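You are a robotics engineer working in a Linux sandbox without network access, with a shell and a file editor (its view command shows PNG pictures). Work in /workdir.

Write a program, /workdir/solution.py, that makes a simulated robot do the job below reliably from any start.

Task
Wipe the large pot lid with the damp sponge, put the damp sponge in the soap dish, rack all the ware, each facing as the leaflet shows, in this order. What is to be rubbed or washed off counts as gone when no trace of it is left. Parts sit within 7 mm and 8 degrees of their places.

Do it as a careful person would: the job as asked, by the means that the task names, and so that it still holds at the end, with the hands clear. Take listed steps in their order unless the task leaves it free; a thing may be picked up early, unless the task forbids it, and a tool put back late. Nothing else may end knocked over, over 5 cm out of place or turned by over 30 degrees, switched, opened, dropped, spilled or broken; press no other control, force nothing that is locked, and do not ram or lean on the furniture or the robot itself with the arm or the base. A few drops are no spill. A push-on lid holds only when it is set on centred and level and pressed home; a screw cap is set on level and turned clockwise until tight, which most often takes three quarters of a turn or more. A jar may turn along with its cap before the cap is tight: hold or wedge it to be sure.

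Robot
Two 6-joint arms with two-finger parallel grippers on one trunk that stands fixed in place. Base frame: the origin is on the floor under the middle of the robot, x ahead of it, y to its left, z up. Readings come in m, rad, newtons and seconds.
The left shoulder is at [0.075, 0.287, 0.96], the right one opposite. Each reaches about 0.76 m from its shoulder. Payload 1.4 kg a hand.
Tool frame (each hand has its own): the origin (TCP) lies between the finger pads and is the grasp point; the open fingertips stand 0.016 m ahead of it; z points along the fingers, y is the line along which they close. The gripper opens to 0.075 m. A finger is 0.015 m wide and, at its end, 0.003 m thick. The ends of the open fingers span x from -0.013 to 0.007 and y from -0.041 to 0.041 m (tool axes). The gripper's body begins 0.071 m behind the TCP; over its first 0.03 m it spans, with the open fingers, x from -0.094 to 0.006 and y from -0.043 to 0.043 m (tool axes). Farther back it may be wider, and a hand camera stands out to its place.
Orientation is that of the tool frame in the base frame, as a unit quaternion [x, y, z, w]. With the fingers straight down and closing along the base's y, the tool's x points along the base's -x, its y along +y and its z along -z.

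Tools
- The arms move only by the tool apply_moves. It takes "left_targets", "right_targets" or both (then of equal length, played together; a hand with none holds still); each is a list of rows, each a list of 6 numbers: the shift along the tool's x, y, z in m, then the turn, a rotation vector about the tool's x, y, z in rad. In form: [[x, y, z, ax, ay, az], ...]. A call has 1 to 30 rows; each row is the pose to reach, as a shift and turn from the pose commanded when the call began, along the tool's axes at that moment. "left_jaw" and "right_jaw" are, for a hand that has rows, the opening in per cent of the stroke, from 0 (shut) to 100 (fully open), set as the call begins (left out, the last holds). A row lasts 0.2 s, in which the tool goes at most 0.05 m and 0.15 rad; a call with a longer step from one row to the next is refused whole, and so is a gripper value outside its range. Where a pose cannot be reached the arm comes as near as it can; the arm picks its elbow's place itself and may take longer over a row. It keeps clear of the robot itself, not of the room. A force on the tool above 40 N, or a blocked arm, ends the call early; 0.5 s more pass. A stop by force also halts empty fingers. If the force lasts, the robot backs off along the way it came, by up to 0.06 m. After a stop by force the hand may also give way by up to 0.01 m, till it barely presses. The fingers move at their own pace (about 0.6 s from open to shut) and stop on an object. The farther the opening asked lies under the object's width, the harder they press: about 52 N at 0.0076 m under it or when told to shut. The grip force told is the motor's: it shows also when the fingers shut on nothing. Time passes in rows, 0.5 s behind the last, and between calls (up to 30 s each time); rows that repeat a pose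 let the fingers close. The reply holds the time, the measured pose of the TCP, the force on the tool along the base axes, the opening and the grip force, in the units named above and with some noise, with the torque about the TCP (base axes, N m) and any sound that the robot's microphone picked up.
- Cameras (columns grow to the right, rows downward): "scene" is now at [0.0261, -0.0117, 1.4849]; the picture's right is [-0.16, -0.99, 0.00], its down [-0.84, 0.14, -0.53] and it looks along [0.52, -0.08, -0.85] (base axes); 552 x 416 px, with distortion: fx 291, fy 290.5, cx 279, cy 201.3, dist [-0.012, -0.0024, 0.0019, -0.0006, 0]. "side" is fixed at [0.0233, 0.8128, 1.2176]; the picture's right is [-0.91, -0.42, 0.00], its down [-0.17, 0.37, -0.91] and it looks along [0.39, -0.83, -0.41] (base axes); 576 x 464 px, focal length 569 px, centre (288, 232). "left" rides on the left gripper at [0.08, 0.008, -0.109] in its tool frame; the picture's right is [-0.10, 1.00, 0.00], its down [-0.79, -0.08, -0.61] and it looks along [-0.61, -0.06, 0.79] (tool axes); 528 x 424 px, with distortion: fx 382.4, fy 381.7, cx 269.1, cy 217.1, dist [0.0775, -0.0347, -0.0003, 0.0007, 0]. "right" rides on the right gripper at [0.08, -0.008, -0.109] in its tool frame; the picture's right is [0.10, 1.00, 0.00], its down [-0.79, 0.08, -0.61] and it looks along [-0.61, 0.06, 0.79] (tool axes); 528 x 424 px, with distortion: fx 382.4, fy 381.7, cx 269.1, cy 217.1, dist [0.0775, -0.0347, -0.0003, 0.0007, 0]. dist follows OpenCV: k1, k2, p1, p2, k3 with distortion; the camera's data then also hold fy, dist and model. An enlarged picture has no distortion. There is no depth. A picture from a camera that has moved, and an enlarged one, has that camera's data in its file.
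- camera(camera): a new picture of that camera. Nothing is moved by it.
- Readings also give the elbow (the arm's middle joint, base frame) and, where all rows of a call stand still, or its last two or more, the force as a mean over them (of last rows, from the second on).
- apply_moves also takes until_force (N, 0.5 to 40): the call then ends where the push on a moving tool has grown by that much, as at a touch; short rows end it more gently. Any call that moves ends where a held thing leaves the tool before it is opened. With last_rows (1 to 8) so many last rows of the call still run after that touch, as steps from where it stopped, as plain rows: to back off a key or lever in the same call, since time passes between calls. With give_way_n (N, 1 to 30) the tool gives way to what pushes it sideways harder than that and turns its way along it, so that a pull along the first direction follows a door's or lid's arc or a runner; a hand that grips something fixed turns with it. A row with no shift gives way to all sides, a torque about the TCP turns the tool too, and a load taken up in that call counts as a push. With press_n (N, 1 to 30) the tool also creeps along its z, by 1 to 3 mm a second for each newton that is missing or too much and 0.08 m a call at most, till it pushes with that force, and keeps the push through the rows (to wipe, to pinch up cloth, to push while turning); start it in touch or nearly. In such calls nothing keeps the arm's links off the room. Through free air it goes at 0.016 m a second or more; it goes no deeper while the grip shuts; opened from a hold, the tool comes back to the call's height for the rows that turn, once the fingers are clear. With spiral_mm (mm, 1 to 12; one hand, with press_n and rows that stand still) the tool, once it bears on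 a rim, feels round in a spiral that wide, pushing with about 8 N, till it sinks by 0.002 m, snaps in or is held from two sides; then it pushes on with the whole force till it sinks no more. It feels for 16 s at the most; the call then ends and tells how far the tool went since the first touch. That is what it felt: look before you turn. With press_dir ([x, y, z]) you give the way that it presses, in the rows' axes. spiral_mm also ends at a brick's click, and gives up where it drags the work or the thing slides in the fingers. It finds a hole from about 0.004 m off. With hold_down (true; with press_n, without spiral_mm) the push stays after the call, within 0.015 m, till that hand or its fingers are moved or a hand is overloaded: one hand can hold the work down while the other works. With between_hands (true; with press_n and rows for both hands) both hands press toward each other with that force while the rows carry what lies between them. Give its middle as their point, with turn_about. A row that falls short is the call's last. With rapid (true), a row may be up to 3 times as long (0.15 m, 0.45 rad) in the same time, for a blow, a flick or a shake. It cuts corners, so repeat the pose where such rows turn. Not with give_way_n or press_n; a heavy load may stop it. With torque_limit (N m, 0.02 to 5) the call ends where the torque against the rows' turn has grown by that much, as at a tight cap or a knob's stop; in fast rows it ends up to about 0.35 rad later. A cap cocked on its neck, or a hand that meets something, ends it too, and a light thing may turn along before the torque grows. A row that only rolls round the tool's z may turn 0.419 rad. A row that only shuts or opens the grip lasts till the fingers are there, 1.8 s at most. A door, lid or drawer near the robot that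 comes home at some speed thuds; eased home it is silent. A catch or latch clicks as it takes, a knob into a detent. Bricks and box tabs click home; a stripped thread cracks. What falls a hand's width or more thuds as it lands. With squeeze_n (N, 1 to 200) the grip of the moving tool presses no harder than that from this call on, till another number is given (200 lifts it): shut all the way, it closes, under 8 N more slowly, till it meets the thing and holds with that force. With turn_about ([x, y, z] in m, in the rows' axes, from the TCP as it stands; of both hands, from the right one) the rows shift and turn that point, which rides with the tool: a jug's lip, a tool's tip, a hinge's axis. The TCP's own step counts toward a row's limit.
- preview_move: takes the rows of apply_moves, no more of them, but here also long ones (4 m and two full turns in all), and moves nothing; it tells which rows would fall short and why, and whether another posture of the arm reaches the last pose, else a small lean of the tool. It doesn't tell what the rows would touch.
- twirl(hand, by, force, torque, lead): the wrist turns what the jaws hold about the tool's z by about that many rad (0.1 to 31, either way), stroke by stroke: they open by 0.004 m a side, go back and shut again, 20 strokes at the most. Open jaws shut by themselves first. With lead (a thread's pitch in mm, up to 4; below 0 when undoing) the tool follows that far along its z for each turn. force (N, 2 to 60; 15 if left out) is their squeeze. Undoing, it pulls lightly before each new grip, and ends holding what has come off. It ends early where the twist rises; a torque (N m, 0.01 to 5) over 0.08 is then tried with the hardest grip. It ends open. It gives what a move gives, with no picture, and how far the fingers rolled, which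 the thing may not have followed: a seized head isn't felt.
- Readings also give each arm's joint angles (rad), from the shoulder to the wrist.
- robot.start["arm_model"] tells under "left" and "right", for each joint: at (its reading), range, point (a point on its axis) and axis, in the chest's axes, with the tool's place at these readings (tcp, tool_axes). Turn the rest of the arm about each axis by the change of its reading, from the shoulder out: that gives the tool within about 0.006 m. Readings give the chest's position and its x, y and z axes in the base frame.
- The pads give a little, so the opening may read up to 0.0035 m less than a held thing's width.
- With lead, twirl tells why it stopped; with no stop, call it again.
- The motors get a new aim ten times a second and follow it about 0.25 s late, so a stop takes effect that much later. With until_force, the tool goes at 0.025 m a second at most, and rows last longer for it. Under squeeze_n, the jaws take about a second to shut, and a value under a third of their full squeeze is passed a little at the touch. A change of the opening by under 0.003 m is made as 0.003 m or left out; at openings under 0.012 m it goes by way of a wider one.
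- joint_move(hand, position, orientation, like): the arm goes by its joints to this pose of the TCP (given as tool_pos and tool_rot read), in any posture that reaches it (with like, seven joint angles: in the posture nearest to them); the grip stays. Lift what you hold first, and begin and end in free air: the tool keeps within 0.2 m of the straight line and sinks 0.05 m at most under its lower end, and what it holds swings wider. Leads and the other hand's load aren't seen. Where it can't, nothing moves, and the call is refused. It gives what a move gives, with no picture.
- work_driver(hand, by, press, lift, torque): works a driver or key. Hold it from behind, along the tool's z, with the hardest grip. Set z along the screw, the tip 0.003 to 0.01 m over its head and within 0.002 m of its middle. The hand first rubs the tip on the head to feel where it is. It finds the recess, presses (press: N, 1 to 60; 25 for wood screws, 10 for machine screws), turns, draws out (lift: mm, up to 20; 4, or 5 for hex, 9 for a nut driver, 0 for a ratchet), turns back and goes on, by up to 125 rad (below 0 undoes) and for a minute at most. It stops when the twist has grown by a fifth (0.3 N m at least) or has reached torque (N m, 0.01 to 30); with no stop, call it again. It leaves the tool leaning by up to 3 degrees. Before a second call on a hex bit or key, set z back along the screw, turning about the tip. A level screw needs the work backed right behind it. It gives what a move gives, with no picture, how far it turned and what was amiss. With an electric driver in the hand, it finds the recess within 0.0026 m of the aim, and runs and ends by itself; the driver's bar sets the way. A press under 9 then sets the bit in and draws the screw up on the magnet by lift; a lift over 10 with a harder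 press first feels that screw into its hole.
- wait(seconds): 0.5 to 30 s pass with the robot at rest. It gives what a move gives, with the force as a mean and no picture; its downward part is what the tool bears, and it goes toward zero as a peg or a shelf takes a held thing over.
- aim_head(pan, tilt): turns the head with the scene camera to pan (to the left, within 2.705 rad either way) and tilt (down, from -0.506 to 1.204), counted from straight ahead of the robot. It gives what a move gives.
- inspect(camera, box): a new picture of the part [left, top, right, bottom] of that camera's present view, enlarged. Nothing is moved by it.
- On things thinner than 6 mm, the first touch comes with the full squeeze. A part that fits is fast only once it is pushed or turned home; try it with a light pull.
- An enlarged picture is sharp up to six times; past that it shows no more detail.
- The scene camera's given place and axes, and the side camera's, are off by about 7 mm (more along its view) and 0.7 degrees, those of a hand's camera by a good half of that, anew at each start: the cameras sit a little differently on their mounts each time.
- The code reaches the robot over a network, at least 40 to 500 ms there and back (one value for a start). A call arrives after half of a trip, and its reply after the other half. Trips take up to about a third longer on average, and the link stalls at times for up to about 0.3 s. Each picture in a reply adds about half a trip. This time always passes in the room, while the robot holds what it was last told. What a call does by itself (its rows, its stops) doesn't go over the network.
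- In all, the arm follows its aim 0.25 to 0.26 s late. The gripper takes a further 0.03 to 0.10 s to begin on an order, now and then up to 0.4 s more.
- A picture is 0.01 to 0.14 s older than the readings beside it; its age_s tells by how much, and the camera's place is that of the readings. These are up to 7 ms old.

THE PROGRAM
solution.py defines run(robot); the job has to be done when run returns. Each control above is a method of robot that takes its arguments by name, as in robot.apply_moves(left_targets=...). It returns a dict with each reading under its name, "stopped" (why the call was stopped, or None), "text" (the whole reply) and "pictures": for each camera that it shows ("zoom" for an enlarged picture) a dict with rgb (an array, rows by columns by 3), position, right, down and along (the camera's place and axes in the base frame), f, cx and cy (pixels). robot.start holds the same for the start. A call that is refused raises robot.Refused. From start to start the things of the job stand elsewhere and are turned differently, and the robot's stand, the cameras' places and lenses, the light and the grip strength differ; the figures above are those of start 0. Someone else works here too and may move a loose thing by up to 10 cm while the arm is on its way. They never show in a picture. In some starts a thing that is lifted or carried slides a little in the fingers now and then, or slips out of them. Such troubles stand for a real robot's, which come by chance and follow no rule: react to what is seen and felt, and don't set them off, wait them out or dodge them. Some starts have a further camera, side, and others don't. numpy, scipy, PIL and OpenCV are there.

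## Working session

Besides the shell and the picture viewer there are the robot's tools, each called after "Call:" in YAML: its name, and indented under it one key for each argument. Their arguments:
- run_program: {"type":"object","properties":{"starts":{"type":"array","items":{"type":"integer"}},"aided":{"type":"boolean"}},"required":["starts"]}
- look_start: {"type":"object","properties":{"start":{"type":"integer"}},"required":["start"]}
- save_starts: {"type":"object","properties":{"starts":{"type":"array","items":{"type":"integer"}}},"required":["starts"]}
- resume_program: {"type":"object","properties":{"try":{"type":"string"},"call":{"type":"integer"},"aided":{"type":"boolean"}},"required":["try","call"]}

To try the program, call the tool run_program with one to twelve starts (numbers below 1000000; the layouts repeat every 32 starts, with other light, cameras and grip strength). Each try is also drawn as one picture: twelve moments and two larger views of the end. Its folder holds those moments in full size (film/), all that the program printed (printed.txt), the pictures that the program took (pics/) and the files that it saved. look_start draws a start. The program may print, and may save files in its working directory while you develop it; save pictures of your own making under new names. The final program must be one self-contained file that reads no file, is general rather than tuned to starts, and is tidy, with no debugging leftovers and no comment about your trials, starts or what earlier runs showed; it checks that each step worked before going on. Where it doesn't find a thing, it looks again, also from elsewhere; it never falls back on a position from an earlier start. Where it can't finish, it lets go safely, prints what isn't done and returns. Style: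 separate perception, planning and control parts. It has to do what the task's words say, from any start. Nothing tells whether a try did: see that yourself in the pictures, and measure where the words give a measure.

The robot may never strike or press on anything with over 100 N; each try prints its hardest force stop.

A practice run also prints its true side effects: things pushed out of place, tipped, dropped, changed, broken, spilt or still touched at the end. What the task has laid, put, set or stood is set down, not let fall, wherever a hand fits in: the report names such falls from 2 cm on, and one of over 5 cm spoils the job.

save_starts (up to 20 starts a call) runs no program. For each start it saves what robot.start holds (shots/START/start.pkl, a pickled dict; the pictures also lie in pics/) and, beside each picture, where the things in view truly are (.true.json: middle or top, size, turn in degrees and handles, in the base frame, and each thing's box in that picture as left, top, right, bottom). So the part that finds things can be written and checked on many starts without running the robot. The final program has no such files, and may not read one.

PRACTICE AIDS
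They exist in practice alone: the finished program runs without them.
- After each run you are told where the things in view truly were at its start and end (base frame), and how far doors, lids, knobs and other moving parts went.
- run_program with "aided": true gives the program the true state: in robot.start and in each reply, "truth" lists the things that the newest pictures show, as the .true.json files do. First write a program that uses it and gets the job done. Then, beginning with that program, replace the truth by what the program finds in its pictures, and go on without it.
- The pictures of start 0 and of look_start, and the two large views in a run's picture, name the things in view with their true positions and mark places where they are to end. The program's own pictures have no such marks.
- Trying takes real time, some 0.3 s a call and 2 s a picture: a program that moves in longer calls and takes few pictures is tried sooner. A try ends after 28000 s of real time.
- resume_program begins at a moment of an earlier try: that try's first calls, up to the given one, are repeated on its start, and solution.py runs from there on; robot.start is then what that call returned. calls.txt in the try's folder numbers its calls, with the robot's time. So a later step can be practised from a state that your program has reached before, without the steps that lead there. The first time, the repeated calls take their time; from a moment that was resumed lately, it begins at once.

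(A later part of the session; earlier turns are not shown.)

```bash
        """Get rid of a held thing: on the nearest free spot, or else on whatever lies under it."""
        arm, thing = self.arms[hand], self.arms[hand].held
        thing.at = arm.at @ arm.in_hand
        planner, hold = self.planner(hand), inverse(arm.in_hand)[None]
        seats = (Seat(thing.kind, spot @ spin(Z, turn), seat_on_table(thing.kind, spot).ridge)
                 for spot in self.site.free_spots(thing, 0.03) for turn in ([0.0] if thing.kind.round else degrees(0, 150, 30)))
        try:
            self.put(hand, next(seat for seat in seats if ways_to_seat(planner, seat, hold)[0][0] > 0.5))
        except (Trouble, StopIteration):
            if arm.held:
                lowest = min(part[:, 2].min() for part in Thing(thing.kind, arm.at @ arm.in_hand).parts)
                arm.follow([shift(0.0, 0.0, -lowest) @ arm.at], 0.025, until_force=8.0)
                self.let_go(hand, arm.at @ shift(0.0, 0.0, -0.05))

    def free_hands(self):
        """After trouble: empty both hands and get them clear of the things."""
        for hand in sorted(HANDS, key=lambda hand: not (self.arms[hand].held and self.arms[hand].held.kind is SPONGE)):
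            arm = self.arms[hand]
            if arm.held and not HANDLING[arm.held.kind].widths[0] < arm.opening:
                arm.held = None
            if not arm.held:
                arm.grip(max(arm.jaw, arm.opening + 0.012))
            if arm.at[2, 3] < 0.2:
                back = arm.at if arm.held else arm.at @ shift(0.0, 0.0, -0.03)
                arm.follow([back, shift(0.0, 0.0, 0.04) @ back], 0.05)
            if arm.held:
                self.set_down(hand)
            self.park(hand)


''')

open('src/90_job.py','w').write('''# ======================================================================================
# The job
# ======================================================================================

class Wiping:
    """One hand holds the large lid by its knob and turns it, the other rubs it with the sponge."""

    def __init__(self, handler, plan):
        self.handler, self.plan, self.swing = handler, plan, 0.0
        self.wiper, self.holder = handler.arms[plan.wiper], handler.arms[plan.holder]
        self.lid, self.sponge = handler.site.the(LARGE_LID), handler.site.the(SPONGE)
        plan.at = shift(*self.lid.at[:2, 3], 0.0) @ spin(Z, heading(plan.at))

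    def knob_move(self):
        grasp = spin(Z, heading(self.plan.at) + self.swing - heading(self.lid.at)) @ self.plan.knob_grasp
        return Move(0.0, self.plan.holder, self.lid, grasp, grasp)

    def take_up(self):
        """Take the sponge, by way of a rest on the lid if it cannot be taken in the right hold where it lies; then the knob."""
        handler, site, plan = self.handler, self.handler.site, self.plan
        move = grip_for_wiping(site, self.sponge, plan)
        if move is None or move.merit < GOOD:
            for step in plan_moves(site, [self.sponge], seat_on_dome(self.lid, heading(plan.at)))[:1] or [None]:
                handler.carry(step)
            handler.park(plan.holder)
            move = grip_for_wiping(site, self.sponge, plan)
        if move is None:
            raise Trouble("the sponge is not yet where the wiping hand can take it")
        handler.take(move)
        self.wiper.in_hand = inverse(plan.hold)
        handler.go(plan.wiper, plan.aside(0.12))
        handler.grasp(self.knob_move())

    def swing_to(self, angle):
        self.holder.follow(self.plan.on_knob(np.linspace(self.swing, angle, 5)[1:]), 0.1)
        self.holder.settle(0.002)
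        self.swing = angle

    def turn_lid(self, facing):
        """Turn the lid, stroke by stroke, until this angle of it faces the wiping hand."""
        left = np.angle(np.exp(1j * (heading(self.plan.at) - facing - heading(self.lid.at))))
        while abs(left) > 0.04:
            stroke = np.clip(self.swing + left, -WIPE_SWING, WIPE_SWING) - self.swing
            if abs(stroke) > 0.04:
                self.swing_to(self.swing + stroke)
                left, self.lid.at = left - stroke, self.plan.at @ spin(Z, heading(self.lid.at) + stroke - heading(self.plan.at))
            else:
                self.holder.grip(BY_KNOB.release)
                self.holder.held = None
                self.swing_to(-self.swing)
                self.handler.look_closely(self.plan.holder, self.lid, 0.008)
                self.holder.follow([self.lid.at @ self.knob_move().grasp])
                self.handler.shut_on(self.knob_move())
        self.handler.check_grip(self.plan.holder)

    def rub(self, depth):
        plan = self.plan
        self.wiper.follow([plan.stroke(0.0, 0.025), plan.stroke(0.0, 0.004)], 0.15)
        there_and_back = WIPE_ARC * np.array([0.0] + 2 * [0.5, 1.0, 0.5, 0.0, -0.5, -1.0, -0.5, 0.0])
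        rubbed = self.wiper.follow(plan.stroke(there_and_back, -depth), 0.11)
        TRACE("rubbed", self.wiper, self.sponge)
        self.wiper.follow([plan.stroke(0.0, 0.025)], 0.15)
        self.handler.check_grip(plan.wiper)
        if not rubbed:
            raise Trouble("the sponge was stopped on the lid")

    def clean(self, stain_seen):
        """Rub along the stain, then wider and harder, until none of it shows."""
        rounds = [(degrees(-45, 45, 45), 0.008), (degrees(-66, 66, 44), 0.011)] if stain_seen else []
        for facings, depth in rounds + [(degrees(-160, 160, 40), 0.011)]:
            now = np.angle(np.exp(1j * (heading(self.plan.at) - heading(self.lid.at))))
            for facing in facings if now < 0 else facings[::-1]:
                self.turn_lid(facing)
                self.rub(depth)
            self.wiper.follow([self.plan.aside(0.08)], 0.15)
            if is_clean(self.holder.look(), self.lid):
                return
        raise Trouble("the stain does not come off")

    def finish(self):
        self.handler.let_go(self.plan.holder, self.holder.at @ shift(0.0, 0.0, -0.06))
        self.handler.park(self.plan.holder)


class Job(Handler):
    def __init__(self, robot):
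        super().__init__(robot)
        self.stain, self.wiped, self.seats = None, False, []

    def attempt(self, step, tries):
        """Do a step; after trouble, empty the hands, look again and start it anew."""
        for _ in range(tries):
            try:
                step()
                return True
            except (Trouble, self.robot.Refused) as trouble:
                print(f"Trouble: {trouble}.")
                TRACE("trouble", trouble)
                self.free_hands()
                if self.site.drainer is not None:
                    self.survey()
        return False

    def get_ready(self):
        self.park()
        self.find_drainer()
        self.seats = seats_in(self.site.drainer)
        self.survey()
        for hand in HANDS:
            self.calibrate(hand)

    def wipe_lid(self):
        site, plan = self.site, plan_wipe(self.site)
        lid, sponge = site.the(LARGE_LID), site.the(SPONGE)
        TRACE("wipe", plan)
        if covers(plan.at, sponge):
            self.carry(move_aside(site, sponge, plan))
        if norm(gap(plan.at, lid.at)[:2]) > 0.001:
            self.carry(direct_move(site, lid, seat_on_table(LARGE_LID, plan.at)))
            self.survey()
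            if norm(gap(plan.at, site.the(LARGE_LID).at)[:2]) > 0.015:
                raise Trouble("the large lid is not where it was put")
        wiping = Wiping(self, plan)
        wiping.take_up()
        wiping.clean(self.stain is not None)
        self.wiped = True
        wiping.finish()
        seat = seat_in_dish(site.the(DISH))
        if ways_to_seat(self.planner(plan.wiper), seat, plan.hold[None])[0][0] < GOOD:
            seat = seat_on_dome(wiping.lid, heading(plan.at))
        self.put(plan.wiper, seat)
        if seat.host.kind is DISH:
            self.survey()

    def sponge_is_in_dish(self):
        return any(lies_in(sponge, dish) for sponge in self.site.loose(SPONGE) for dish in self.site.loose(DISH))

    def put_sponge_away(self):
        for _ in range(3):
            if self.sponge_is_in_dish():
                return
            moves = plan_moves(self.site, [self.site.the(SPONGE)], seat_in_dish(self.site.the(DISH)))
            self.carry(moves[0] if moves else None)
            self.survey()
        raise Trouble("the sponge is not in the soap dish")

    def open_seats(self):
        return [seat for seat in self.seats if all(thing.seat is not seat for thing in self.site.things)]

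    def rack_one(self, move):
        self.carry(move)
        if not self.survey(move.thing if move.seat.racked else None):
            print(f"The {move.thing.kind.name} is not seen in its seat.")

    def rack_ware(self):
        tries = dict.fromkeys(self.seats, 0)
        while moves := next_moves(self.site, [seat for seat in self.open_seats() if tries[seat] < 5]):
            tries[moves[-1].seat] += 1
            self.attempt(lambda: self.rack_one(moves[0]), 1)
            TRACE("checkpoint", moves[0])

    def left_undone(self):
        return (["wiping the large lid"] * (not self.wiped) + ["putting the sponge in the soap dish"] * (not self.sponge_is_in_dish())
                + [f"racking a {seat.kind.name}" for seat in self.open_seats()] + ["racking the ware"] * (not self.seats))

    def do(self):
        if (self.attempt(self.get_ready, 3) and self.attempt(lambda: self.wiped or self.wipe_lid(), 5)
                and self.attempt(self.put_sponge_away, 4)):
            self.rack_ware()


def run(robot):
    job = Job(robot)
    try:
        job.do()
    except (Trouble, robot.Refused) as trouble:
        print(f"Giving up: {trouble}.")
    undone = job.left_undone()
    print(f"Not done: {'; '.join(undone)}." if undone else "The job is done.")
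''')
p='src/10_models.py';s=open(p).read()
s=s.replace('''def sponge_on_dome(angles, slope):''','''def lies_in(sponge, dish):
    outline_ = carried(inverse(dish.at) @ sponge.at, sponge.kind.lines[0])
    return bool((np.abs(outline_[:, :2]) < np.array(DISH_SIZE[:2]) / 2).all())


def sponge_on_dome(angles, slope):''')
open(p,'w').write(s)
p='src/30_things.py';s=open(p).read()
s=s.replace("(thing.kind is SPONGE or (mask","(not thing.kind.round or (mask")
open(p,'w').write(s)
E
cat > build.sh <<'E'
#!/bin/bash
# build.sh [experiment.py] : joins src/*.py into solution.py; with an experiment the TRACE lines stay in
cd /workdir; cat src/*.py | grep -v '^ *TRACE(' > dev/sol.py; cp dev/sol.py solution.py
if [ -n "$1" ]; then cat src/*.py dev/debug.py "$1" > solution.py; fi
python3 -m py_compile solution.py
E
cat > dev/debug.py <<'E'


import pickle, os, sys, time, traceback, types
np.set_printoptions(precision=1, suppress=True, linewidth=200)
LOG = open('log.txt', 'a'); W = [None]; T0 = time.time(); NPIC = [0]; VERBOSE = [False]
def log(*a):
    print(' '.join(str(x) for x in a)[:400], file=LOG, flush=True)
class Spy:
    def __init__(s, robot, n=0):
        s.r, s.n, s.start, s.Refused, s.t = robot, n, robot.start, robot.Refused, 0
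    def __getattr__(s, k):
        if k.startswith('__'): raise AttributeError(k)
        f = getattr(s.r, k)
        def g(**kw):
            s.n += 1
            try: r = f(**kw)
            except s.Refused as e: log('  call', s.n, k, 'REFUSED', e); raise
            s.last = r; s.t = r.get('t', s.t)
            extra = [l for l in r['text'].split('\n') if not l.startswith(('t:', 'left_', 'right_', 'chest', 'head', 'left joints allow', 'right joints allow'))]
            if k not in ('camera', 'inspect') and (r.get('stopped') or extra): log('  call', s.n, k, 't', s.t, r.get('stopped'), extra)
            return r
        return g
def save(w, name):
    r = w.robot; w.robot = None
    for a in w.arms.values(): a.robot = None
    pickle.dump((r.n, w), open(name + '.pkl', 'wb')); log('SAVED', name, 'call', r.n, 't', r.t, 'wall %.0f' % (time.time() - T0))
    w.robot = r
    for a in w.arms.values(): a.robot = r
def resume(robot, path):
    n, w = pickle.load(open('/workdir/runs/' + path + '.pkl', 'rb'))
    w.robot = Spy(robot, n); W[0] = w
    for a in w.arms.values(): a.robot = w.robot
    return w
_m = types.ModuleType('solx'); sys.modules['solx'] = _m
for _k, _v in list(globals().items()):
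    if isinstance(_v, type) and _v.__module__ == __name__: _v.__module__ = 'solx'; setattr(_m, _k, _v)
def _kind(name): return next(k for k in KINDS if k.name == name)
_kind.__module__ = 'solx'; _m._kind = _kind
Kind.__reduce__ = lambda s: (_kind, (s.name,))
Kind.__repr__ = lambda s: s.name
def picture(im, name):
    NPIC[0] += 1; cv2.imwrite('d%03d_%s.jpg' % (NPIC[0], name.replace(' ', '')), im, [1, 92]); return 'd%03d' % NPIC[0]
def draw(view, things, name, colours=None):
    im = view.rgb[:, :, ::-1].copy()
    for k, t in enumerate(things):
        at = inverse(t.at) @ view.at; _, p, n = thing_edges(t.kind, 7.0)(view, at)
        for u in view.project(p, at)[0]: cv2.circle(im, (int(u[0] * 16), int(u[1] * 16)), 10, colours[k] if colours else (0, 0, 255), -1, cv2.LINE_AA, 4)
    return picture(im, name)
def snap(w, p, name, size=0.13, cams=('side', 'scene')):
    ims = []
    for c in cams:
        if c == 'side' and not getattr(w, 'side', 0): continue
        if c in HANDS: ims.append(w.robot.camera(camera=c)['pictures'][c]['rgb']); continue
        v = w.scene if c == 'scene' else w.side
        u, z = v.project(np.array(p)); h = size * v.focal[0] / z
        b = [max(0, u[0] - h), max(0, u[1] - .8 * h), min(v.width, u[0] + h), min(v.height, u[1] + .8 * h)]
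        ims.append(w.robot.inspect(camera=c, box=[int(x) for x in b])['pictures']['zoom']['rgb'])
    picture(np.hstack([cv2.resize(i[:, :, ::-1], (500, 400), interpolation=cv2.INTER_AREA) for i in ims]), name)
def lean_of(g): return round(float(np.degrees(angle_between(g[:3, 2], -Z))))
def TRACE(what, *a):
    w = W[0]; now = 't %.0f c%d w%.0f' % (w.robot.t, w.robot.n, time.time() - T0)
    if what == 'fit':
        v, kind, guess, at, score = a
        log('   fit', kind.name, '%.2f' % score, gap(at, guess) * 1000, draw(v, [Thing(kind, guess), Thing(kind, at)], 'fit' + kind.name, [(255, 128, 0), (0, 0, 255)]))
    elif what == 'survey':
        v, seated = a; things = w.site.things
        log('survey', 'seated' if seated else 'NOT SEATED', len(things), 'MISSING' * (len(things) < 14), draw(v, things, 'survey'), now)
        old = getattr(w, 'was', [])
        for t in things:
            if not t.seat and not any(k is t.kind and norm(p - t.at[:3, 3]) < 0.006 for k, p in old): log('   at', t.kind.name, t.at[:3, 3] * 1000, round(np.degrees(heading(t.at))))
        w.was = [(t.kind, t.at[:3, 3].copy()) for t in things]
    elif what == 'clean': log('  clean?', len(a[1]), np.percentile(a[1], (20, 50, 80)) * 100, picture(a[0].rgb[:, :, ::-1], 'clean'), now)
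    elif what == 'move': m = a[0]; log('MOVE', m.hand, m.thing.kind.name, m.thing.at[:3, 3] * 1000, 'to', m.seat.at[:3, 3] * 1000, 'merit %.2f' % m.merit, 'lean', lean_of(m.grasp), now)
    elif what == 'wipe': p = a[0]; log('WIPE', p.wiper, '%.2f' % p.merit, p.at[:3, 3] * 1000, round(np.degrees(heading(p.at))), 'lean', lean_of(p.hold), now); save(w, 'c%d' % w.robot.n)
    elif what == 'trouble': log('TROUBLE', a[0], now, [(f.name, f.lineno) for f in traceback.extract_tb(a[0].__traceback__)][1:])
    elif what == 'checkpoint': save(w, 'c%d' % w.robot.n)
    elif what == 'sighted':
        arm, v, fit = a; log('   sighted', fit and ('%.2f' % fit.share, fit.count, gap(w.site.drainer @ fit.at, v.at) * 1000, gap(w.site.drainer @ fit.at, arm.at @ arm.calibration.mount()) * 1000))
    else:
        arm, t = a[:2]; log('  ' + what, t.kind.name, 'open %.1f' % (arm.opening * 1000), 'F', arm.force, 'miss', gap(arm.at, arm.calibration.tool(arm.aim)) * 1000, ['%.1f' % (1000 * x) for x in a[2:]], now)
        if VERBOSE[0] and what in ('in', 'out'): snap(w, arm.at[:3, 3], what, 0.14, ('side', 'scene', arm.hand))
def begin(robot):
    w = W[0] = Job(Spy(robot)); w.side = 0
    if 'side' in robot.start['pictures']: w.side = View(robot.start['pictures']['side']); w.side.at = w.site.base @ w.side.told
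    return w
def guarded(w, f):
    try: f()
    except Exception: log('CRASH'); [log(l) for l in traceback.format_exc().split('\n')]; print(traceback.format_exc()[-600:])
    undone = w.left_undone(); log('END', undone, 't', w.robot.t, 'wall %.0f' % (time.time() - T0)); print('undone:', undone)
E
cat > dev/full.py <<'E'
def run(robot):
    w = begin(robot); guarded(w, w.do)
E
cat > dev/off.py <<'E'
from sol import *
import pickle,time,json,sys,types
import sol as _s
np.set_printoptions(precision=2,suppress=True,linewidth=200)
L=pickle.load(open('/workdir/dev/layouts.pkl','rb'));K={k.name:k for k in KINDS}
ST=pickle.load(open('/workdir/shots/0/start.pkl','rb'));FR=pickle.load(open('/workdir/dev/fronts.pkl','rb'))
Kind.__repr__=lambda s:s.name
class R: start=ST
def world(s):
    w=Job(R);t=w.site;t.drainer=L[s][0];t.front=FR[s];t.things=[Thing(K[n],at) for n,at in L[s][1]];w.seats=seats_in(t.drainer)
    for h,a in w.arms.items(): a.q=a.aim=a.calibration.joints(PARKED[h])[0]
    return w
_m=types.ModuleType('solx');sys.modules['solx']=_m
_m.__dict__.update({k:v for k,v in _s.__dict__.items() if isinstance(v,type)});_m._kind=lambda n:K[n]
def load(p): return pickle.load(open('/workdir/runs/'+p+'.pkl','rb'))[1]
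def pic(run,name):
    p=json.load(open(f'/workdir/runs/{run}/pics/{name}.json'));p['rgb']=cv2.imread(f'/workdir/runs/{run}/pics/{name}.png')[:,:,::-1];return View(p)
def dots(im,v,P,c,k=1,r=1):
    for u in v.project(P)[0]: cv2.circle(im,(int((u[0]+.5)*k*16-8),int((u[1]+.5)*k*16-8)),int(16*r),c,-1,cv2.LINE_AA,4)
def lean_of(g): return round(float(np.degrees(angle_between(g[:3,2],-Z))))
E
cat > dev/dry.py <<'E'
# dry run of the planning for whole layouts
from off import *
def ap(m,o):
    if m is None: o.append('NONE');raise Trouble('none')
    o.append('%s%s:%s%.1f'%(m.thing.kind.name.replace('large ','L').replace('small ','S')[:4],'' if m.seat.racked else '>',m.hand[0],m.merit))
    m.thing.at=m.seat.at;m.thing.seat=m.seat if m.seat.racked else None
mode=sys.argv[1]
for s in [int(x) for x in sys.argv[2:]] or range(32):
    w=world(s);site=w.site;o=[];t0=time.time()
    lid,sp,dish=site.the(LARGE_LID),site.the(SPONGE),site.the(DISH)
    try:
        plan=plan_wipe(site);o.append('W%.1f@%d,%d/%d/%d'%(plan.merit,*(100*plan.at[:2,3]),np.degrees(heading(plan.at)),lean_of(plan.hold)))
        if covers(plan.at,sp): ap(move_aside(site,sp,plan),o)
        if norm(gap(plan.at,lid.at)[:2])>0.001: ap(direct_move(site,lid,seat_on_table(LARGE_LID,plan.at)),o)
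        m=grip_for_wiping(site,sp,plan)
        if m is None or m.merit<GOOD:
            for x in plan_moves(site,[sp],seat_on_dome(lid,heading(plan.at))) or [None]: ap(x,o)
            m=grip_for_wiping(site,sp,plan)
        o.append('grip%.1f'%(m.merit if m else -9))
        d=ways_to_seat(site.planner(plan.wiper,(sp,)),seat_in_dish(dish),plan.hold[None])[0][0]
        if d<GOOD:
            sp.at=seat_on_dome(lid,heading(plan.at)).at;o.append('rest')
            for x in plan_moves(site,[sp],seat_in_dish(dish)) or [None]: ap(x,o)
        else: o.append('dish%.1f'%d)
    except Trouble as e: o.append('!!'+str(e))
    sp.at=seat_in_dish(dish).at;o.append('(%.0fs)'%(time.time()-t0))
    if mode=='all':
        for _ in range(30):
            moves=next_moves(site,w.open_seats())
            if not moves: break
            ap(moves[0],o)
        o.append('LEFT %s'%[x.kind.name for x in w.open_seats()] if w.open_seats() else 'ok')
    print(s,' '.join(o),'%.0fs'%(time.time()-t0),flush=True)
E
./build.sh; cd dev; export OMP_NUM_THREADS=1; (timeout 500 python3 dry.py wipe $(seq 0 15) > a.txt 2>&1 & timeout 500 python3 dry.py wipe $(seq 16 31) > b.txt 2>&1; wait); cut -c1-220 a.txt b.txt
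```

```text
0 W2.7@37,21/-105/30 Llid>:l3.0 grip2.8 rest spon>:r1.6 (2s) 2s
1 W2.0@41,27/-105/30 spon>:l2.2 Llid>:l2.6 spon>:l2.2 grip1.9 rest spon>:l1.7 (2s) 2s
2 W2.6@36,31/-105/30 Llid>:l3.0 grip2.8 rest spon>:l1.7 (1s) 1s
3 W2.0@37,33/-105/30 Llid>:l3.0 spon>:l2.0 grip1.6 rest spon>:l1.6 (1s) 1s
4 W3.0@38,19/-105/30 grip2.8 rest spon>:r1.6 (2s) 2s
5 W2.7@37,24/-90/30 Llid>:l3.0 grip2.1 rest spon>:l1.7 (1s) 1s
6 W2.0@39,28/-105/30 spon>:l2.3 Llid>:l3.0 spon>:l2.2 grip1.9 rest spon>:l1.7 (2s) 2s
7 W2.6@38,29/-105/30 Llid>:l3.0 grip2.8 rest spon>:l1.7 (1s) 1s
8 W2.9@36,31/-105/30 spon>:l2.2 grip1.9 rest spon>:l1.7 (2s) 2s
9 W2.6@32,27/-105/30 Llid>:l3.0 grip2.8 dish1.5 (1s) 1s
10 W2.7@36,22/-105/30 Llid>:l3.0 grip2.4 rest spon>:r1.6 (1s) 1s
11 W2.6@37,30/-105/30 Llid>:l3.0 spon>:l2.1 grip1.9 dish1.5 (1s) 1s
12 W2.6@39,29/-105/30 Llid>:l3.0 spon>:l2.0 grip1.9 rest spon>:l1.7 (1s) 1s
13 W2.6@35,31/-105/30 Llid>:l3.0 grip2.8 rest spon>:l1.7 (1s) 1s
14 W2.7@36,25/-90/30 Llid>:l2.9 grip2.8 rest spon>:l1.6 (2s) 2s
15 W2.1@36,24/-90/30 spon>:r1.9 Llid>:l3.0 grip2.8 rest spon>:l1.7 (2s) 2s
16 W2.6@41,26/-105/30 Llid>:l3.0 spon>:l2.2 grip1.9 rest spon>:l1.3 (1s) 1s
17 W2.6@40,27/-105/30 Llid>:l3.0 grip2.8 rest spon>:l1.7 (1s) 1s
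18 W2.3@37,32/-105/30 Llid>:l3.0 grip2.8 rest spon>:l1.7 (1s) 1s
19 W2.6@33,27/-105/30 Llid>:l3.0 grip2.8 rest spon>:l1.7 (1s) 1s
20 W2.6@33,34/-105/30 Llid>:l3.0 spon>:l2.0 grip1.9 rest spon>:l1.6 (1s) 1s
21 W2.1@40,19/-105/30 spon>:l2.3 Llid>:l3.0 spon>:l2.2 grip1.9 rest spon>:r1.6 (3s) 3s
22 W2.1@31,30/-90/30 spon>:l2.3 Llid>:l3.0 spon>:l2.2 grip1.9 dish1.5 (3s) 3s
23 W2.6@39,29/-105/30 Llid>:l3.0 grip2.8 dish1.5 (1s) 1s
24 W2.0@38,29/-105/30 spon>:l2.3 Llid>:l2.9 spon>:l2.2 grip1.9 dish1.5 (2s) 2s
25 W2.4@37,31/-105/30 Llid>:l3.0 grip2.8 rest spon>:l1.7 (1s) 1s
26 W2.7@36,26/-90/30 Llid>:l3.0 grip2.8 rest spon>:l1.5 (2s) 2s
27 W2.0@32,33/-105/30 spon>:l2.3 Llid>:l2.6 spon>:l2.2 grip1.9 rest spon>:l1.7 (1s) 1s
28 W2.9@38,20/-120/30 grip1.3 rest spon>:l1.6 (2s) 2s
29 W2.3@41,28/-105/30 Llid>:l3.0 spon>:l2.1 grip1.9 rest spon>:l1.6 (1s) 1s
30 W2.6@37,30/-105/30 Llid>:l3.0 grip2.8 dish1.5 (1s) 1s
31 W2.7@37,24/-90/30 Llid>:l3.0 grip2.0 dish1.5 (1s) 1s
```

```bash
cd /workdir; ./build.sh dev/full.py; cd dev; export OMP_NUM_THREADS=1; nohup python3 dry.py all > a.txt 2>&1 & echo started
```

```text
started
```

Call:
run_program:
  starts: [0]

```text
start 0: the program ran to its end; ended at 660 s after 482 calls; force stops 0; side effects: none; picture: runs/028_start0/film.png
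truly, at the start (base frame, m): 
truly, at the end (base frame, m): 
Trouble: the soap dish is not where it was.
Trouble: the soap dish is not where it was.
Trouble: a thing cannot be brought to its place.
Trouble: a thing cannot be brought to its place.
undone: ['putting the sponge in the soap dish', 'racking a large lid', 'racking a small lid', 'racking a plate', 'racking a plate', 'racking a plate', 'racking a tumbler', 'racking a tumbler', 'racking a tumbler', 'racking a bowl', 'racking a bowl', 'racking a bowl', 'racking a cutlery cup']
```

```bash
cd /workdir; cut -c1-210 runs/028_start0/log.txt; cut -c1-330 dev/a.txt | sed 's/.*s) //' | nl -v0 -w2
```

```text
survey seated 14  d001 t 8 c22 w20
   at cutlery cup [ 379. -584.   -0.] -1
   at soap dish [ 356.5 -104.6    0. ] -91
   at sponge [394.3  19.5   0. ] -88
   at plate [534.8 378.4  -0. ] -1
   at plate [ 579.5 -673.7    0. ] 0
   at large lid [425.1 212.5   0. ] 144
   at bowl [ 354.5 -484.5    0. ] 0
   at tumbler [ 336.8 -226.7   -0. ] 1
   at bowl [ 496.3 -426.9    0. ] 0
   at bowl [ 511.4 -534.2    0. ] -1
   at tumbler [ 370.1 -310.9    0. ] 0
   at tumbler [ 391.5 -395.2    0. ] 0
   at plate [ 652.3 -459.9   -0. ] 1
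   at small lid [626.1 195.3   0. ] 0
WIPE right 2.70 [356.1 191.1   0. ] -105 lean 30 t 119 c58 w102
SAVED c58 call 58 t 119.2 wall 102
MOVE left large lid [425.1 212.5   0. ] to [356.1 191.1   0. ] merit 3.00 lean 35 t 119 c58 w102
   fit large lid 0.88 [ 0.3 -0.2  0.1  0.2 -0.4  0. ] d002
   fit large lid 0.87 [ 1.3  1.4  0.8 -0.1 -0.8 -0. ] d003
  shut large lid open 29.5 F [-1.2  0.6 -0.6] miss [-0.2  0.3 -1.1  1.4  8.3 -3.7] [] t 143 c72 w118
  lifted large lid open 29.0 F [-0.5  0.  -2.2] miss [-1.6  0.3 -2.6  3.3 19.8 -3.7] [] t 146 c75 w123
  hover large lid open 29.0 F [-1.3  0.5 -0.7] miss [ 1.5  2.1 -1.8 17.3 -4.2 -3.9] [] t 156 c77 w135
   fit large lid 0.90 [  0.6  -0.1  -1.1 -11.4  12.6  -8. ] d004
  in large lid open 29.0 F [-0.8  0.3  1.2] miss [-0.1 -0.4  1.1 -0.6 -0.4  2.2] ['1.2'] t 161 c83 w142
  out large lid open 45.9 F [ 0.2 -0.5 -0.5] miss [ -1.9  -3.9   0.6 -14.2   9.2   7.1] [] t 164 c85 w144
survey seated 14  d005 t 168 c101 w157
   at large lid [354.4 191.3   0. ] -20
   fit sponge 0.83 [-1.8  4.5 -1.   9.8  5.3 -4.1] d006
   fit sponge 0.80 [-0.8 -2.   0.9  2.  -5.8  5.3] d007
  shut sponge open 36.9 F [ 0.1 -0.5  1.9] miss [-0.9 -0.9 -0.6 -1.6  7.2 -2.2] [] t 192 c112 w186
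  lifted sponge open 34.0 F [-0.3  0.4 -0.8] miss [-3.7 -2.4 -1.5 -5.3 14.9 -1.8] [] t 195 c114 w204
   fit large lid 0.87 [ 1.3 -0.1  1.2 -0.5 -0.1 -0. ] d008
   fit large lid 0.86 [ 0.2  0.7 -0.4 -0.2 -0.1 -0. ] d009
  shut large lid open 29.2 F [0.8 0.4 0.1] miss [ 0.1 -0.3 -1.5  0.5  1.1  5.1] [] t 212 c125 w299
   fit large lid 0.85 [ 1.1  1.4  0.5  0.1 -1.8  0. ] d010
  shut large lid open 29.3 F [ 0.  -0.4  0.4] miss [ 0.8 -0.2  0.7 -1.2 -4.8 -3. ] [] t 229 c139 w382
  rubbed sponge open 34.2 F [-1.8 -1.1  5.3] miss [-1.3  4.9  5.5 29.7  7.9 -8.4] [] t 242 c145 w475
   fit large lid 0.86 [-0.1 -0.1  1.2 -0.  -1.7 -0. ] d011
  shut large lid open 29.5 F [-1.5  0.1 -0.4] miss [-0.6 -0.   1.2  0.5 11.1  3.7] [] t 255 c154 w527
  rubbed sponge open 34.2 F [-2.8 -1.8  4.3] miss [-0.3  4.9  5.6 31.7  7.2 -9.7] [] t 267 c160 w608
   fit large lid 0.83 [-0.2  1.1  1.3 -0.  -1.8  0. ] d012
  shut large lid open 29.3 F [0.6 0.1 0.5] miss [-2.5 -0.8 -0.  -1.6  6.1 -3.3] [] t 280 c169 w658
  rubbed sponge open 34.2 F [-1.5 -1.2  4. ] miss [ 0.3  4.9  5.3 33.2  8.1 -7.6] [] t 291 c174 w734
  clean? 31 [ 8.2 10.4 10.7] d013 t 294 c177 w749
  rubbed sponge open 34.2 F [-2.3 -1.   6.1] miss [ 0.4  6.6  6.  38.9  5.2 -6.8] [] t 306 c182 w822
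   fit large lid 0.84 [ 2.4 -0.6  0.7 -0.4 -1.3 -0. ] d014
  shut large lid open 29.2 F [-0.9  0.1 -1. ] miss [-1.2  0.2 -1.   2.6  3.7 -1.6] [] t 321 c194 w887
  rubbed sponge open 34.2 F [-2.4 -0.9  5.2] miss [-0.2  7.   7.  38.7  5.9  0.1] [] t 332 c199 w958
   fit large lid 0.85 [ 0.6 -1.3  0.9  0.1  0.1  0. ] d015
  shut large lid open 29.3 F [-0.8 -0.4 -0.5] miss [ 1.5  0.3 -0.9 -0.9 -7.6 -1.6] [] t 347 c211 w1015
  rubbed sponge open 34.4 F [-1.2 -1.   6.3] miss [ 0.9  7.   6.  41.6  3.7  0.9] [] t 359 c216 w1096
   fit large lid 0.83 [ 0.8 -0.7  0.9 -0.  -0.8  0. ] d016
  shut large lid open 29.7 F [-0.8 -0.9 -0.8] miss [-2.   0.2  0.4 -0.3  4.8 -6.3] [] t 370 c223 w1143
  rubbed sponge open 34.2 F [-2.2 -2.2  6.2] miss [-0.8  6.9  7.3 42.3  6.5  0.1] [] t 382 c228 w1216
  clean? 20 [-3.  -1.8 -1.3] d017 t 384 c231 w1231
  out large lid open 46.1 F [ 0.7 -0.5 -0.8] miss [-0.1  0.3 -0.9 -2.1 -5.1  0.1] [] t 388 c233 w1243
  hover sponge open 34.0 F [-1.  -1.1 -0.5] miss [-3.  -3.2 -2.8 -8.4  7.9  0.8] [] t 394 c235 w1263
   fit large lid 0.84 [-2.2  1.8 -0.2  0.   0.6  0. ] d018
  in sponge open 34.0 F [-0.4 -1.5  1.9] miss [-0.4  0.5  1.3  0.7 -1.2  3.1] ['1.4'] t 399 c240 w1282
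  out sponge open 64.1 F [ 1.4  1.8 -0.5] miss [-0.4  2.8 -0.5  5.9 -5.8 -0.5] [] t 402 c242 w1297
MOVE right sponge [335.8 131.9   7.5] to [ 356.5 -104.7    2. ] merit 1.66 lean 0 t 402 c242 w1297
   fit sponge 0.73 [ 2.   0.8 -2.2  2.3 -9.3 19. ] d019
   fit sponge 0.82 [ -1.6  -4.    2.4  49.8 -17.   -5. ] d020
  shut sponge open 38.5 F [-0.3 -1.5  0.1] miss [ 0.2 -0.2 -0.2 -4.6 -0.4  2.4] [] t 417 c252 w1331
  lifted sponge open 38.3 F [-0.6  0.1 -1. ] miss [ -0.5  -3.6  -1.8 -13.7   5.2   1.2] [] t 420 c254 w1342
  hover sponge open 38.3 F [1.5 1.9 0.2] miss [ 0.9 -1.3  0.1 -3.5 -3.1  1.2] [] t 423 c255 w1353
   fit soap dish 0.93 [ 3.2  0.1 -3.6  0.2 -0.  -0.8] d021
  in sponge open 38.5 F [-0.2 -0.7  3.6] miss [ -2.1  -2.1   1.7 -10.8  10.2   2.9] ['3.4'] t 429 c261 w1376
  out sponge open 63.5 F [-0.3 -0.2 -0.8] miss [-0.2 -2.5  0.2 -5.2  4.3 -1.1] [] t 432 c263 w1390
survey seated 14  d022 t 438 c279 w1407
   at sponge [ 360.5 -101.5    0. ] -91
   at soap dish [ 395.9 -104.    -0. ] -1
MOVE right sponge [ 360.5 -101.5    0. ] to [ 395.9 -104.     2. ] merit 1.67 lean 0 t 438 c279 w1407
   fit sponge 0.87 [ -2.4   1.1   2.   31.1 -11.9   0. ] d023
   fit sponge 0.85 [ 0.8 -0.6  0.5 28.8 -7.  -2.4] d024
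  shut sponge open 41.0 F [-0.4 -0.8  9.6] miss [  9.2   0.6   0.7   1.4 -36.9   1.5] [] t 464 c292 w1443
  lifted sponge open 32.2 F [ 0.5 -0.4 -0.7] miss [-4.6  1.2 -4.  12.5 21.3  9.4] [] t 467 c294 w1454
  hover sponge open 32.2 F [-1.7  0.3 -0.7] miss [-3.2  0.8 -3.  11.6 16.7  9.6] [] t 471 c295 w1468
   fit soap dish 0.18 [  1.  -14.5   0.    0.    0.   95.4] d025
TROUBLE the soap dish is not where it was t 471 c297 w1471 [('put_sponge_away', 1921), ('carry', 1746), ('put', 1724), ('take_aim', 1692), ('look_closely', 1635)]
  hover sponge open 32.2 F [-2.7 -2.   0.9] miss [-3.5 -0.2 -4.6  7.8 16.   6.5] [] t 476 c299 w1483
  in sponge open 32.2 F [0.  0.3 2.2] miss [ 2.8  1.3  2.8  3.5 -4.6 -4.3] ['4.1'] t 482 c306 w1506
  out sponge open 64.3 F [ 0.9  0.  -1. ] miss [ 1.3 -0.3 -0.2  3.6 -4.7 -4.3] [] t 485 c308 w1513
survey seated 14  d026 t 493 c325 w1526
   at soap dish [ 348.3 -102.9    0. ] -90
   at sponge [393.8  13.2  -0. ] -1
MOVE right sponge [393.8  13.2  -0. ] to [ 348.2 -102.9    2. ] merit 1.69 lean 10 t 493 c325 w1526
   fit sponge 0.88 [  0.7  -0.4  -1.9 -11.9 -61.   -5.2] d027
   fit sponge 0.87 [  1.1  -0.5   1.6   2.6 -22.3  -6.3] d028
  shut sponge open 37.1 F [-0.2 -0.5  2.4] miss [ 0.5  0.7 -1.  -0.7 -1.6  0.3] [] t 518 c337 w1549
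  lifted sponge open 34.0 F [ 0.4  0.3 -0.8] miss [ -0.1  -1.8  -1.8 -10.5  11.7  -0.7] [] t 520 c339 w1557
  hover sponge open 34.0 F [1.2 1.5 0.4] miss [  2.    0.4   0.    0.8  -0.7 -10.1] [] t 525 c340 w1573
   fit soap dish 0.93 [ 0.9  0.   0.1 -0.   0.  -1.5] d029
  in sponge open 34.0 F [-0.2 -1.   2.8] miss [0.3 0.3 1.7 3.9 1.7 3.6] ['1.8'] t 532 c348 w1600
  out sponge open 64.1 F [ 0.4 -0.5 -1.4] miss [-0.4  0.3 -0.7  1.3  1.6 -5.7] [] t 535 c350 w1608
survey seated 14  d030 t 542 c366 w1621
   at sponge [ 353.  -104.1    0. ] -88
   at soap dish [ 391.7 -105.9    0. ] 0
MOVE right sponge [ 353.  -104.1    0. ] to [ 391.7 -105.9    2. ] merit 1.67 lean 0 t 542 c366 w1621
   fit sponge 0.87 [ -3.2   1.3   2.3  35.1  -4.6 -24.8] d031
   fit sponge 0.84 [  0.6  -0.2   1.1  29.8 -10.5  -4.7] d032
  shut sponge open 41.6 F [-0.5  0.6  6. ] miss [  4.    0.3   0.3  -8.5 -17.9   0.7] [] t 568 c379 w1650
  lifted sponge open 33.1 F [ 1.1  0.5 -0.6] miss [-4.9 -0.5 -2.6 -2.  20.7 -0.2] [] t 570 c381 w1660
  hover sponge open 33.1 F [-2.1 -0.9  0.2] miss [-3.5  0.6 -1.3  0.7 14.   6.1] [] t 575 c382 w1674
   fit soap dish 0.25 [20.  19.9  0.  -0.   0.  88.4] d033
TROUBLE the soap dish is not where it was t 575 c384 w1677 [('put_sponge_away', 1921), ('carry', 1746), ('put', 1724), ('take_aim', 1692), ('look_closely', 1635)]
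  hover sponge open 33.1 F [ 1.2  0.9 -0.2] miss [-5.7 -2.7 -3.3 -8.2 28.7  1.2] [] t 580 c386 w1692
  in sponge open 33.1 F [-1.  -0.2  1.3] miss [ 0.8 -0.3  4.  -1.9  2.4 -2.4] ['4.1'] t 586 c393 w1712
  out sponge open 64.1 F [ 0.4  0.1 -0.6] miss [-1.1 -1.1  0.3 -4.3  5.5 -0.5] [] t 589 c395 w1720
survey seated 14  d034 t 597 c412 w1734
   at soap dish [ 337.5 -103.2    0. ] -90
   at sponge [391.1  11.5  -0. ] -1
MOVE right sponge [391.1  11.5  -0. ] to [ 337.5 -103.2    2. ] merit 1.66 lean 10 t 597 c412 w1734
   fit sponge 0.89 [ -0.   -0.3  -1.3 -11.2 -56.5  -1.5] d035
   fit sponge 0.86 [  1.4  -1.8   0.    2.4 -22.5  -4.2] d036
  shut sponge open 38.9 F [0.  0.3 2.2] miss [ 0.1 -0.2 -0.8  1.2 -0.8  1.8] [] t 620 c422 w1754
  lifted sponge open 36.0 F [-0.2  0.  -0.5] miss [-3.  -2.1 -2.7 -9.7 11.2  3.6] [] t 622 c424 w1764
  hover sponge open 36.0 F [ 0.4  1.1 -0.4] miss [ 0.4  0.4  0.5  2.4 -3.4  0. ] [] t 627 c425 w1781
   fit soap dish 0.96 [ 0.5  0.   0.6 -0.1  0.  -5.1] d037
  in sponge open 36.2 F [0.4 0.1 1.8] miss [-0.1  0.3  1.  -4.8  4.3  3.8] ['1.0'] t 631 c429 w1797
  out sponge open 64.1 F [-0.6  0.6 -0.2] miss [-0.6  0.8  0.7 -1.1  0.1 -6.2] [] t 634 c431 w1805
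survey seated 14  d038 t 642 c448 w1818
   at sponge [ 340.1 -103.7    0. ] -89
   at soap dish [ 345.7 -218.8   -0. ] -79
TROUBLE a thing cannot be brought to its place t 642 c448 w1818 [('put_sponge_away', 1921), ('carry', 1742)]
survey seated 14  d039 t 649 c465 w1829
TROUBLE a thing cannot be brought to its place t 649 c465 w1829 [('put_sponge_away', 1921), ('carry', 1742)]
survey seated 14  d040 t 657 c482 w1841
END ['putting the sponge in the soap dish', 'racking a large lid', 'racking a small lid', 'racking a plate', 'racking a plate', 'racking a plate', 'racking a tumbler', 'racking a tumbler', 'racking a tumbler', 
 0	Llid:l2.6 Slid:l2.4 plat:l2.4 plat:r1.7 tumb:r2.8 tumb:r2.8 tumb:r2.8 bowl:r2.5 plat:r2.4 bowl:r2.2 bowl:r2.0 cutl:r2.6 ok 39s
 1	Llid:l2.6 Slid>:l2.0 Slid:l2.5 plat:l2.0 plat:r1.7 plat:r1.3 tumb:r2.5 tumb:r2.6 tumb:r2.6 bowl:r2.4 bowl:r2.2 bowl:r2.0 cutl:r1.3 ok 11s
 2	Llid:l3.0 Slid>:l2.1 Slid:l2.5 plat:l2.3 plat:r2.4 plat:r2.4 tumb:r2.6 tumb:r2.7 tumb:r2.7 bowl:r2.5 bowl:r2.2 bowl:r2.0 cutl:r2.3 ok 12s
 3	Llid:l3.0 plat:l2.4 tumb:l2.7 tumb:r2.7 tumb:r2.7 bowl:r2.4 bowl:r2.2 bowl:r2.0 cutl:r2.3 Slid>:l1.5 Slid:l1.6 plat>:r2.3 plat:l2.3 plat:r2.4 ok 75s
 4	Llid:l3.0 Slid:l2.4 plat:l2.4 plat:r2.2 plat:r2.4 tumb:r2.8 tumb:r2.8 tumb:r2.8 bowl:r2.5 bowl:r2.2 bowl:r2.0 cutl:r2.7 ok 16s
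 5	Llid:l2.8 Slid>:l2.2 Slid:l2.5 plat:l2.2 plat:r2.0 plat>:r1.9 plat:r2.4 tumb:r2.7 tumb:r2.7 tumb:r2.7 bowl:r2.5 bowl:r2.2 bowl:r2.0 cutl:r2.3 ok 20s
 6	Llid:l3.0 Slid:l2.4 plat:l2.3 plat:r1.7 plat:r1.9 tumb:r2.5 tumb:r2.6 bowl:r2.3 cutl:r0.9 tumb:r2.3 bowl:r2.2 bowl:r1.9 ok 16s
 7	Llid:l3.0 plat:l2.4 tumb:r2.7 tumb:r2.8 tumb:r2.8 bowl:r2.5 bowl:r2.2 bowl:r2.0 cutl:r2.6 Slid>:l1.3 Slid:l1.6 plat:r2.0 plat:r2.4 ok 56s
 8	Llid:l3.0 Slid:l2.5 plat:r2.4 plat:l2.4 plat:r1.8 tumb:r2.8 tumb:r2.8 tumb:r2.9 bowl:r2.5 bowl:r2.2 bowl:r2.0 cutl:r2.7 ok 12s
 9	Llid:l3.0 Slid>:l1.9 Slid:l2.5 plat:l2.4 plat:r2.1 plat>:r1.8 plat:l2.4 tumb:r2.8 tumb:r2.8 tumb:r2.9 bowl:r2.5 bowl:r2.2 bowl:r2.0 cutl:r2.7 ok 23s
10	Llid:l3.0 Slid>:l2.1 Slid:l2.5 plat:l2.4 plat:r1.9 plat:r1.9 tumb:r2.7 tumb:r2.8 tumb:r2.8 bowl:r2.5 bowl:r2.2 bowl:r2.0 cutl:r2.6 ok 16s
11	Llid:l3.0 Slid>:l2.1 Slid:l2.5 plat:l2.2 plat:r1.9 plat>:r2.3 plat:r2.4 tumb:r2.6 tumb:r2.7 tumb:r2.7 bowl:r2.4 bowl:r2.2 bowl:r2.0 cutl:r2.3 ok 17s
12	Llid:l1.7 Slid>:l2.0 Slid:l2.3 plat:l1.8 plat:r2.2 plat:r1.7 tumb:r2.1 bowl:r2.3 bowl:r2.4 cutl:r1.2 tumb:r2.5 tumb:r2.6 bowl:r1.9 ok 19s
13	Llid:l3.0 Slid>:l2.1 Slid:l2.5 plat:l2.4 plat:r2.2 plat:r1.3 tumb:r2.8 tumb:r2.8 tumb:r2.8 bowl:r2.5 bowl:r2.2 bowl:r2.0 cutl:r2.6 ok 16s
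14	Llid:l2.3 Slid>:l2.1 Slid:l2.4 plat:r2.1 plat:r2.4 plat:l2.4 tumb:r2.7 tumb:r2.7 tumb:r2.8 bowl:r2.5 bowl:r2.2 bowl:r2.0 cutl:r2.6 ok 17s
15	Llid:l3.0 Slid:l2.0 plat:l2.4 plat:r2.0 plat>:r2.2 plat:l2.4 tumb:r2.6 tumb:r2.7 tumb:r2.7 bowl:r2.5 bowl:r2.2 bowl:r2.0 cutl:r2.3 ok 18s
16	plat:r1.4 plat:l2.2 plat:r2.2 tumb:r2.6 tumb:r2.6 tumb:r2.6 bowl:r2.4 bowl:r2.0 cutl:r1.3 bowl:r2.1 LEFT ['large lid', 'small lid'] 53s
17	Llid:l3.0 Slid:l2.4 plat:l2.3 plat:r2.0 plat>:r2.1 plat:l2.4 tumb:r2.7 tumb:r2.7 tumb:r2.7 bowl:r2.5 bowl:r2.2 bowl:r2.0 cutl:r2.3 ok 18s
18	tumb:r2.5 tumb:l2.6 tumb:l2.7 cutl:r2.7 LEFT ['large lid', 'small lid', 'plate', 'plate', 'plate', 'bowl', 'bowl', 'bowl'] 22s
19	Llid:l3.0 Slid:l2.3 plat:l2.4 plat:r2.0 plat>:r1.8 plat:l2.4 tumb:r2.8 tumb:r2.8 tumb:r2.9 bowl:r2.5 bowl:r2.2 bowl:r2.0 cutl:r2.7 ok 21s
20	Llid:l3.0 Slid>:l2.2 Slid:l2.5 plat:l2.4 plat:r2.0 plat:r1.3 tumb:l2.7 tumb:r2.7 tumb:r2.7 bowl:r2.5 bowl:r2.2 bowl:r2.0 cutl:r2.3 ok 14s
21	tumb:r2.2 bowl:r2.3 bowl:r1.9 Llid:l1.1 Slid>:l2.1 Slid:l2.0 plat:l2.0 plat:r2.4 cutl:r0.8 tumb:r2.4 tumb:r2.6 bowl:r1.9 LEFT ['plate'] 74s
22	Llid:l3.0 Slid>:l2.1 Slid:l2.5 plat:l2.4 plat:r2.0 plat:r2.1 tumb:r2.7 tumb:r2.7 tumb:r2.7 bowl:r2.5 bowl:r2.2 bowl:r2.0 cutl:r2.6 ok 17s
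23	Llid:l2.4 Slid:l1.3 plat:l1.9 plat:r1.9 plat>:r2.3 plat:r2.4 tumb:r2.6 tumb:r2.6 tumb:r2.7 bowl:r2.4 bowl:r2.2 bowl:r2.0 cutl:r1.7 ok 15s
24	Llid:l3.0 Slid>:l2.1 Slid:l2.5 plat:l2.3 plat:r2.0 plat>:r2.3 plat:r2.4 tumb:r2.7 tumb:r2.7 tumb:r2.7 bowl:r2.5 bowl:r2.2 bowl:r2.0 cutl:r2.3 ok 18s
25	Llid:l3.0 Slid>:l2.2 Slid:l2.5 plat:l2.4 plat:r2.4 plat:r2.0 tumb:r2.7 tumb:r2.7 tumb:r2.7 bowl:r2.5 bowl:r2.2 bowl:r2.0 cutl:r2.6 ok 14s
26	Llid:l3.0 Slid:l2.3 plat:l2.3 plat:r1.9 plat>:r2.0 plat:l2.4 tumb:r2.7 tumb:r2.7 tumb:r2.7 bowl:r2.5 bowl:r2.2 bowl:r2.0 cutl:r2.5 ok 19s
27	Llid:l3.0 Slid>:l2.0 Slid:l2.5 plat:l2.4 plat:r2.2 plat>:r2.3 plat:r2.4 tumb:l2.8 tumb:r2.8 tumb:r2.8 bowl:r2.5 bowl:r2.2 bowl:r2.0 cutl:r2.6 ok 18s
28	Llid:l3.0 Slid>:l2.1 Slid:l2.5 plat:l2.4 plat:r2.0 tumb:r2.9 tumb:r2.9 tumb:r2.9 bowl:r2.5 plat:r2.2 bowl:r2.2 bowl:r2.0 cutl:r2.7 ok 47s
29	Llid:l2.4 Slid>:l1.9 Slid:l2.5 plat:l2.0 plat:r1.7 plat:r1.6 tumb:r2.6 tumb:r2.6 tumb:r2.7 bowl:r2.4 bowl:r2.2 bowl:r2.0 cutl:r2.3 ok 14s
30	Llid:l2.5 Slid>:l2.1 Slid:l2.5 plat:l2.0 plat>:r2.3 plat:r2.4 plat>:r2.2 plat:r2.4 tumb:r2.7 tumb:r2.7 tumb:r2.7 bowl:r2.5 bowl:r2.2 bowl:r2.0 cutl:r2.3 ok 22s
31	Llid:l2.4 Slid>:l2.2 Slid:l2.4 plat:l2.0 plat:r2.3 plat:r2.2 tumb:r2.7 tumb:r2.7 tumb:r2.7 bowl:r2.5 bowl:r2.2 bowl:r2.0 cutl:r2.3 ok 15s
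```

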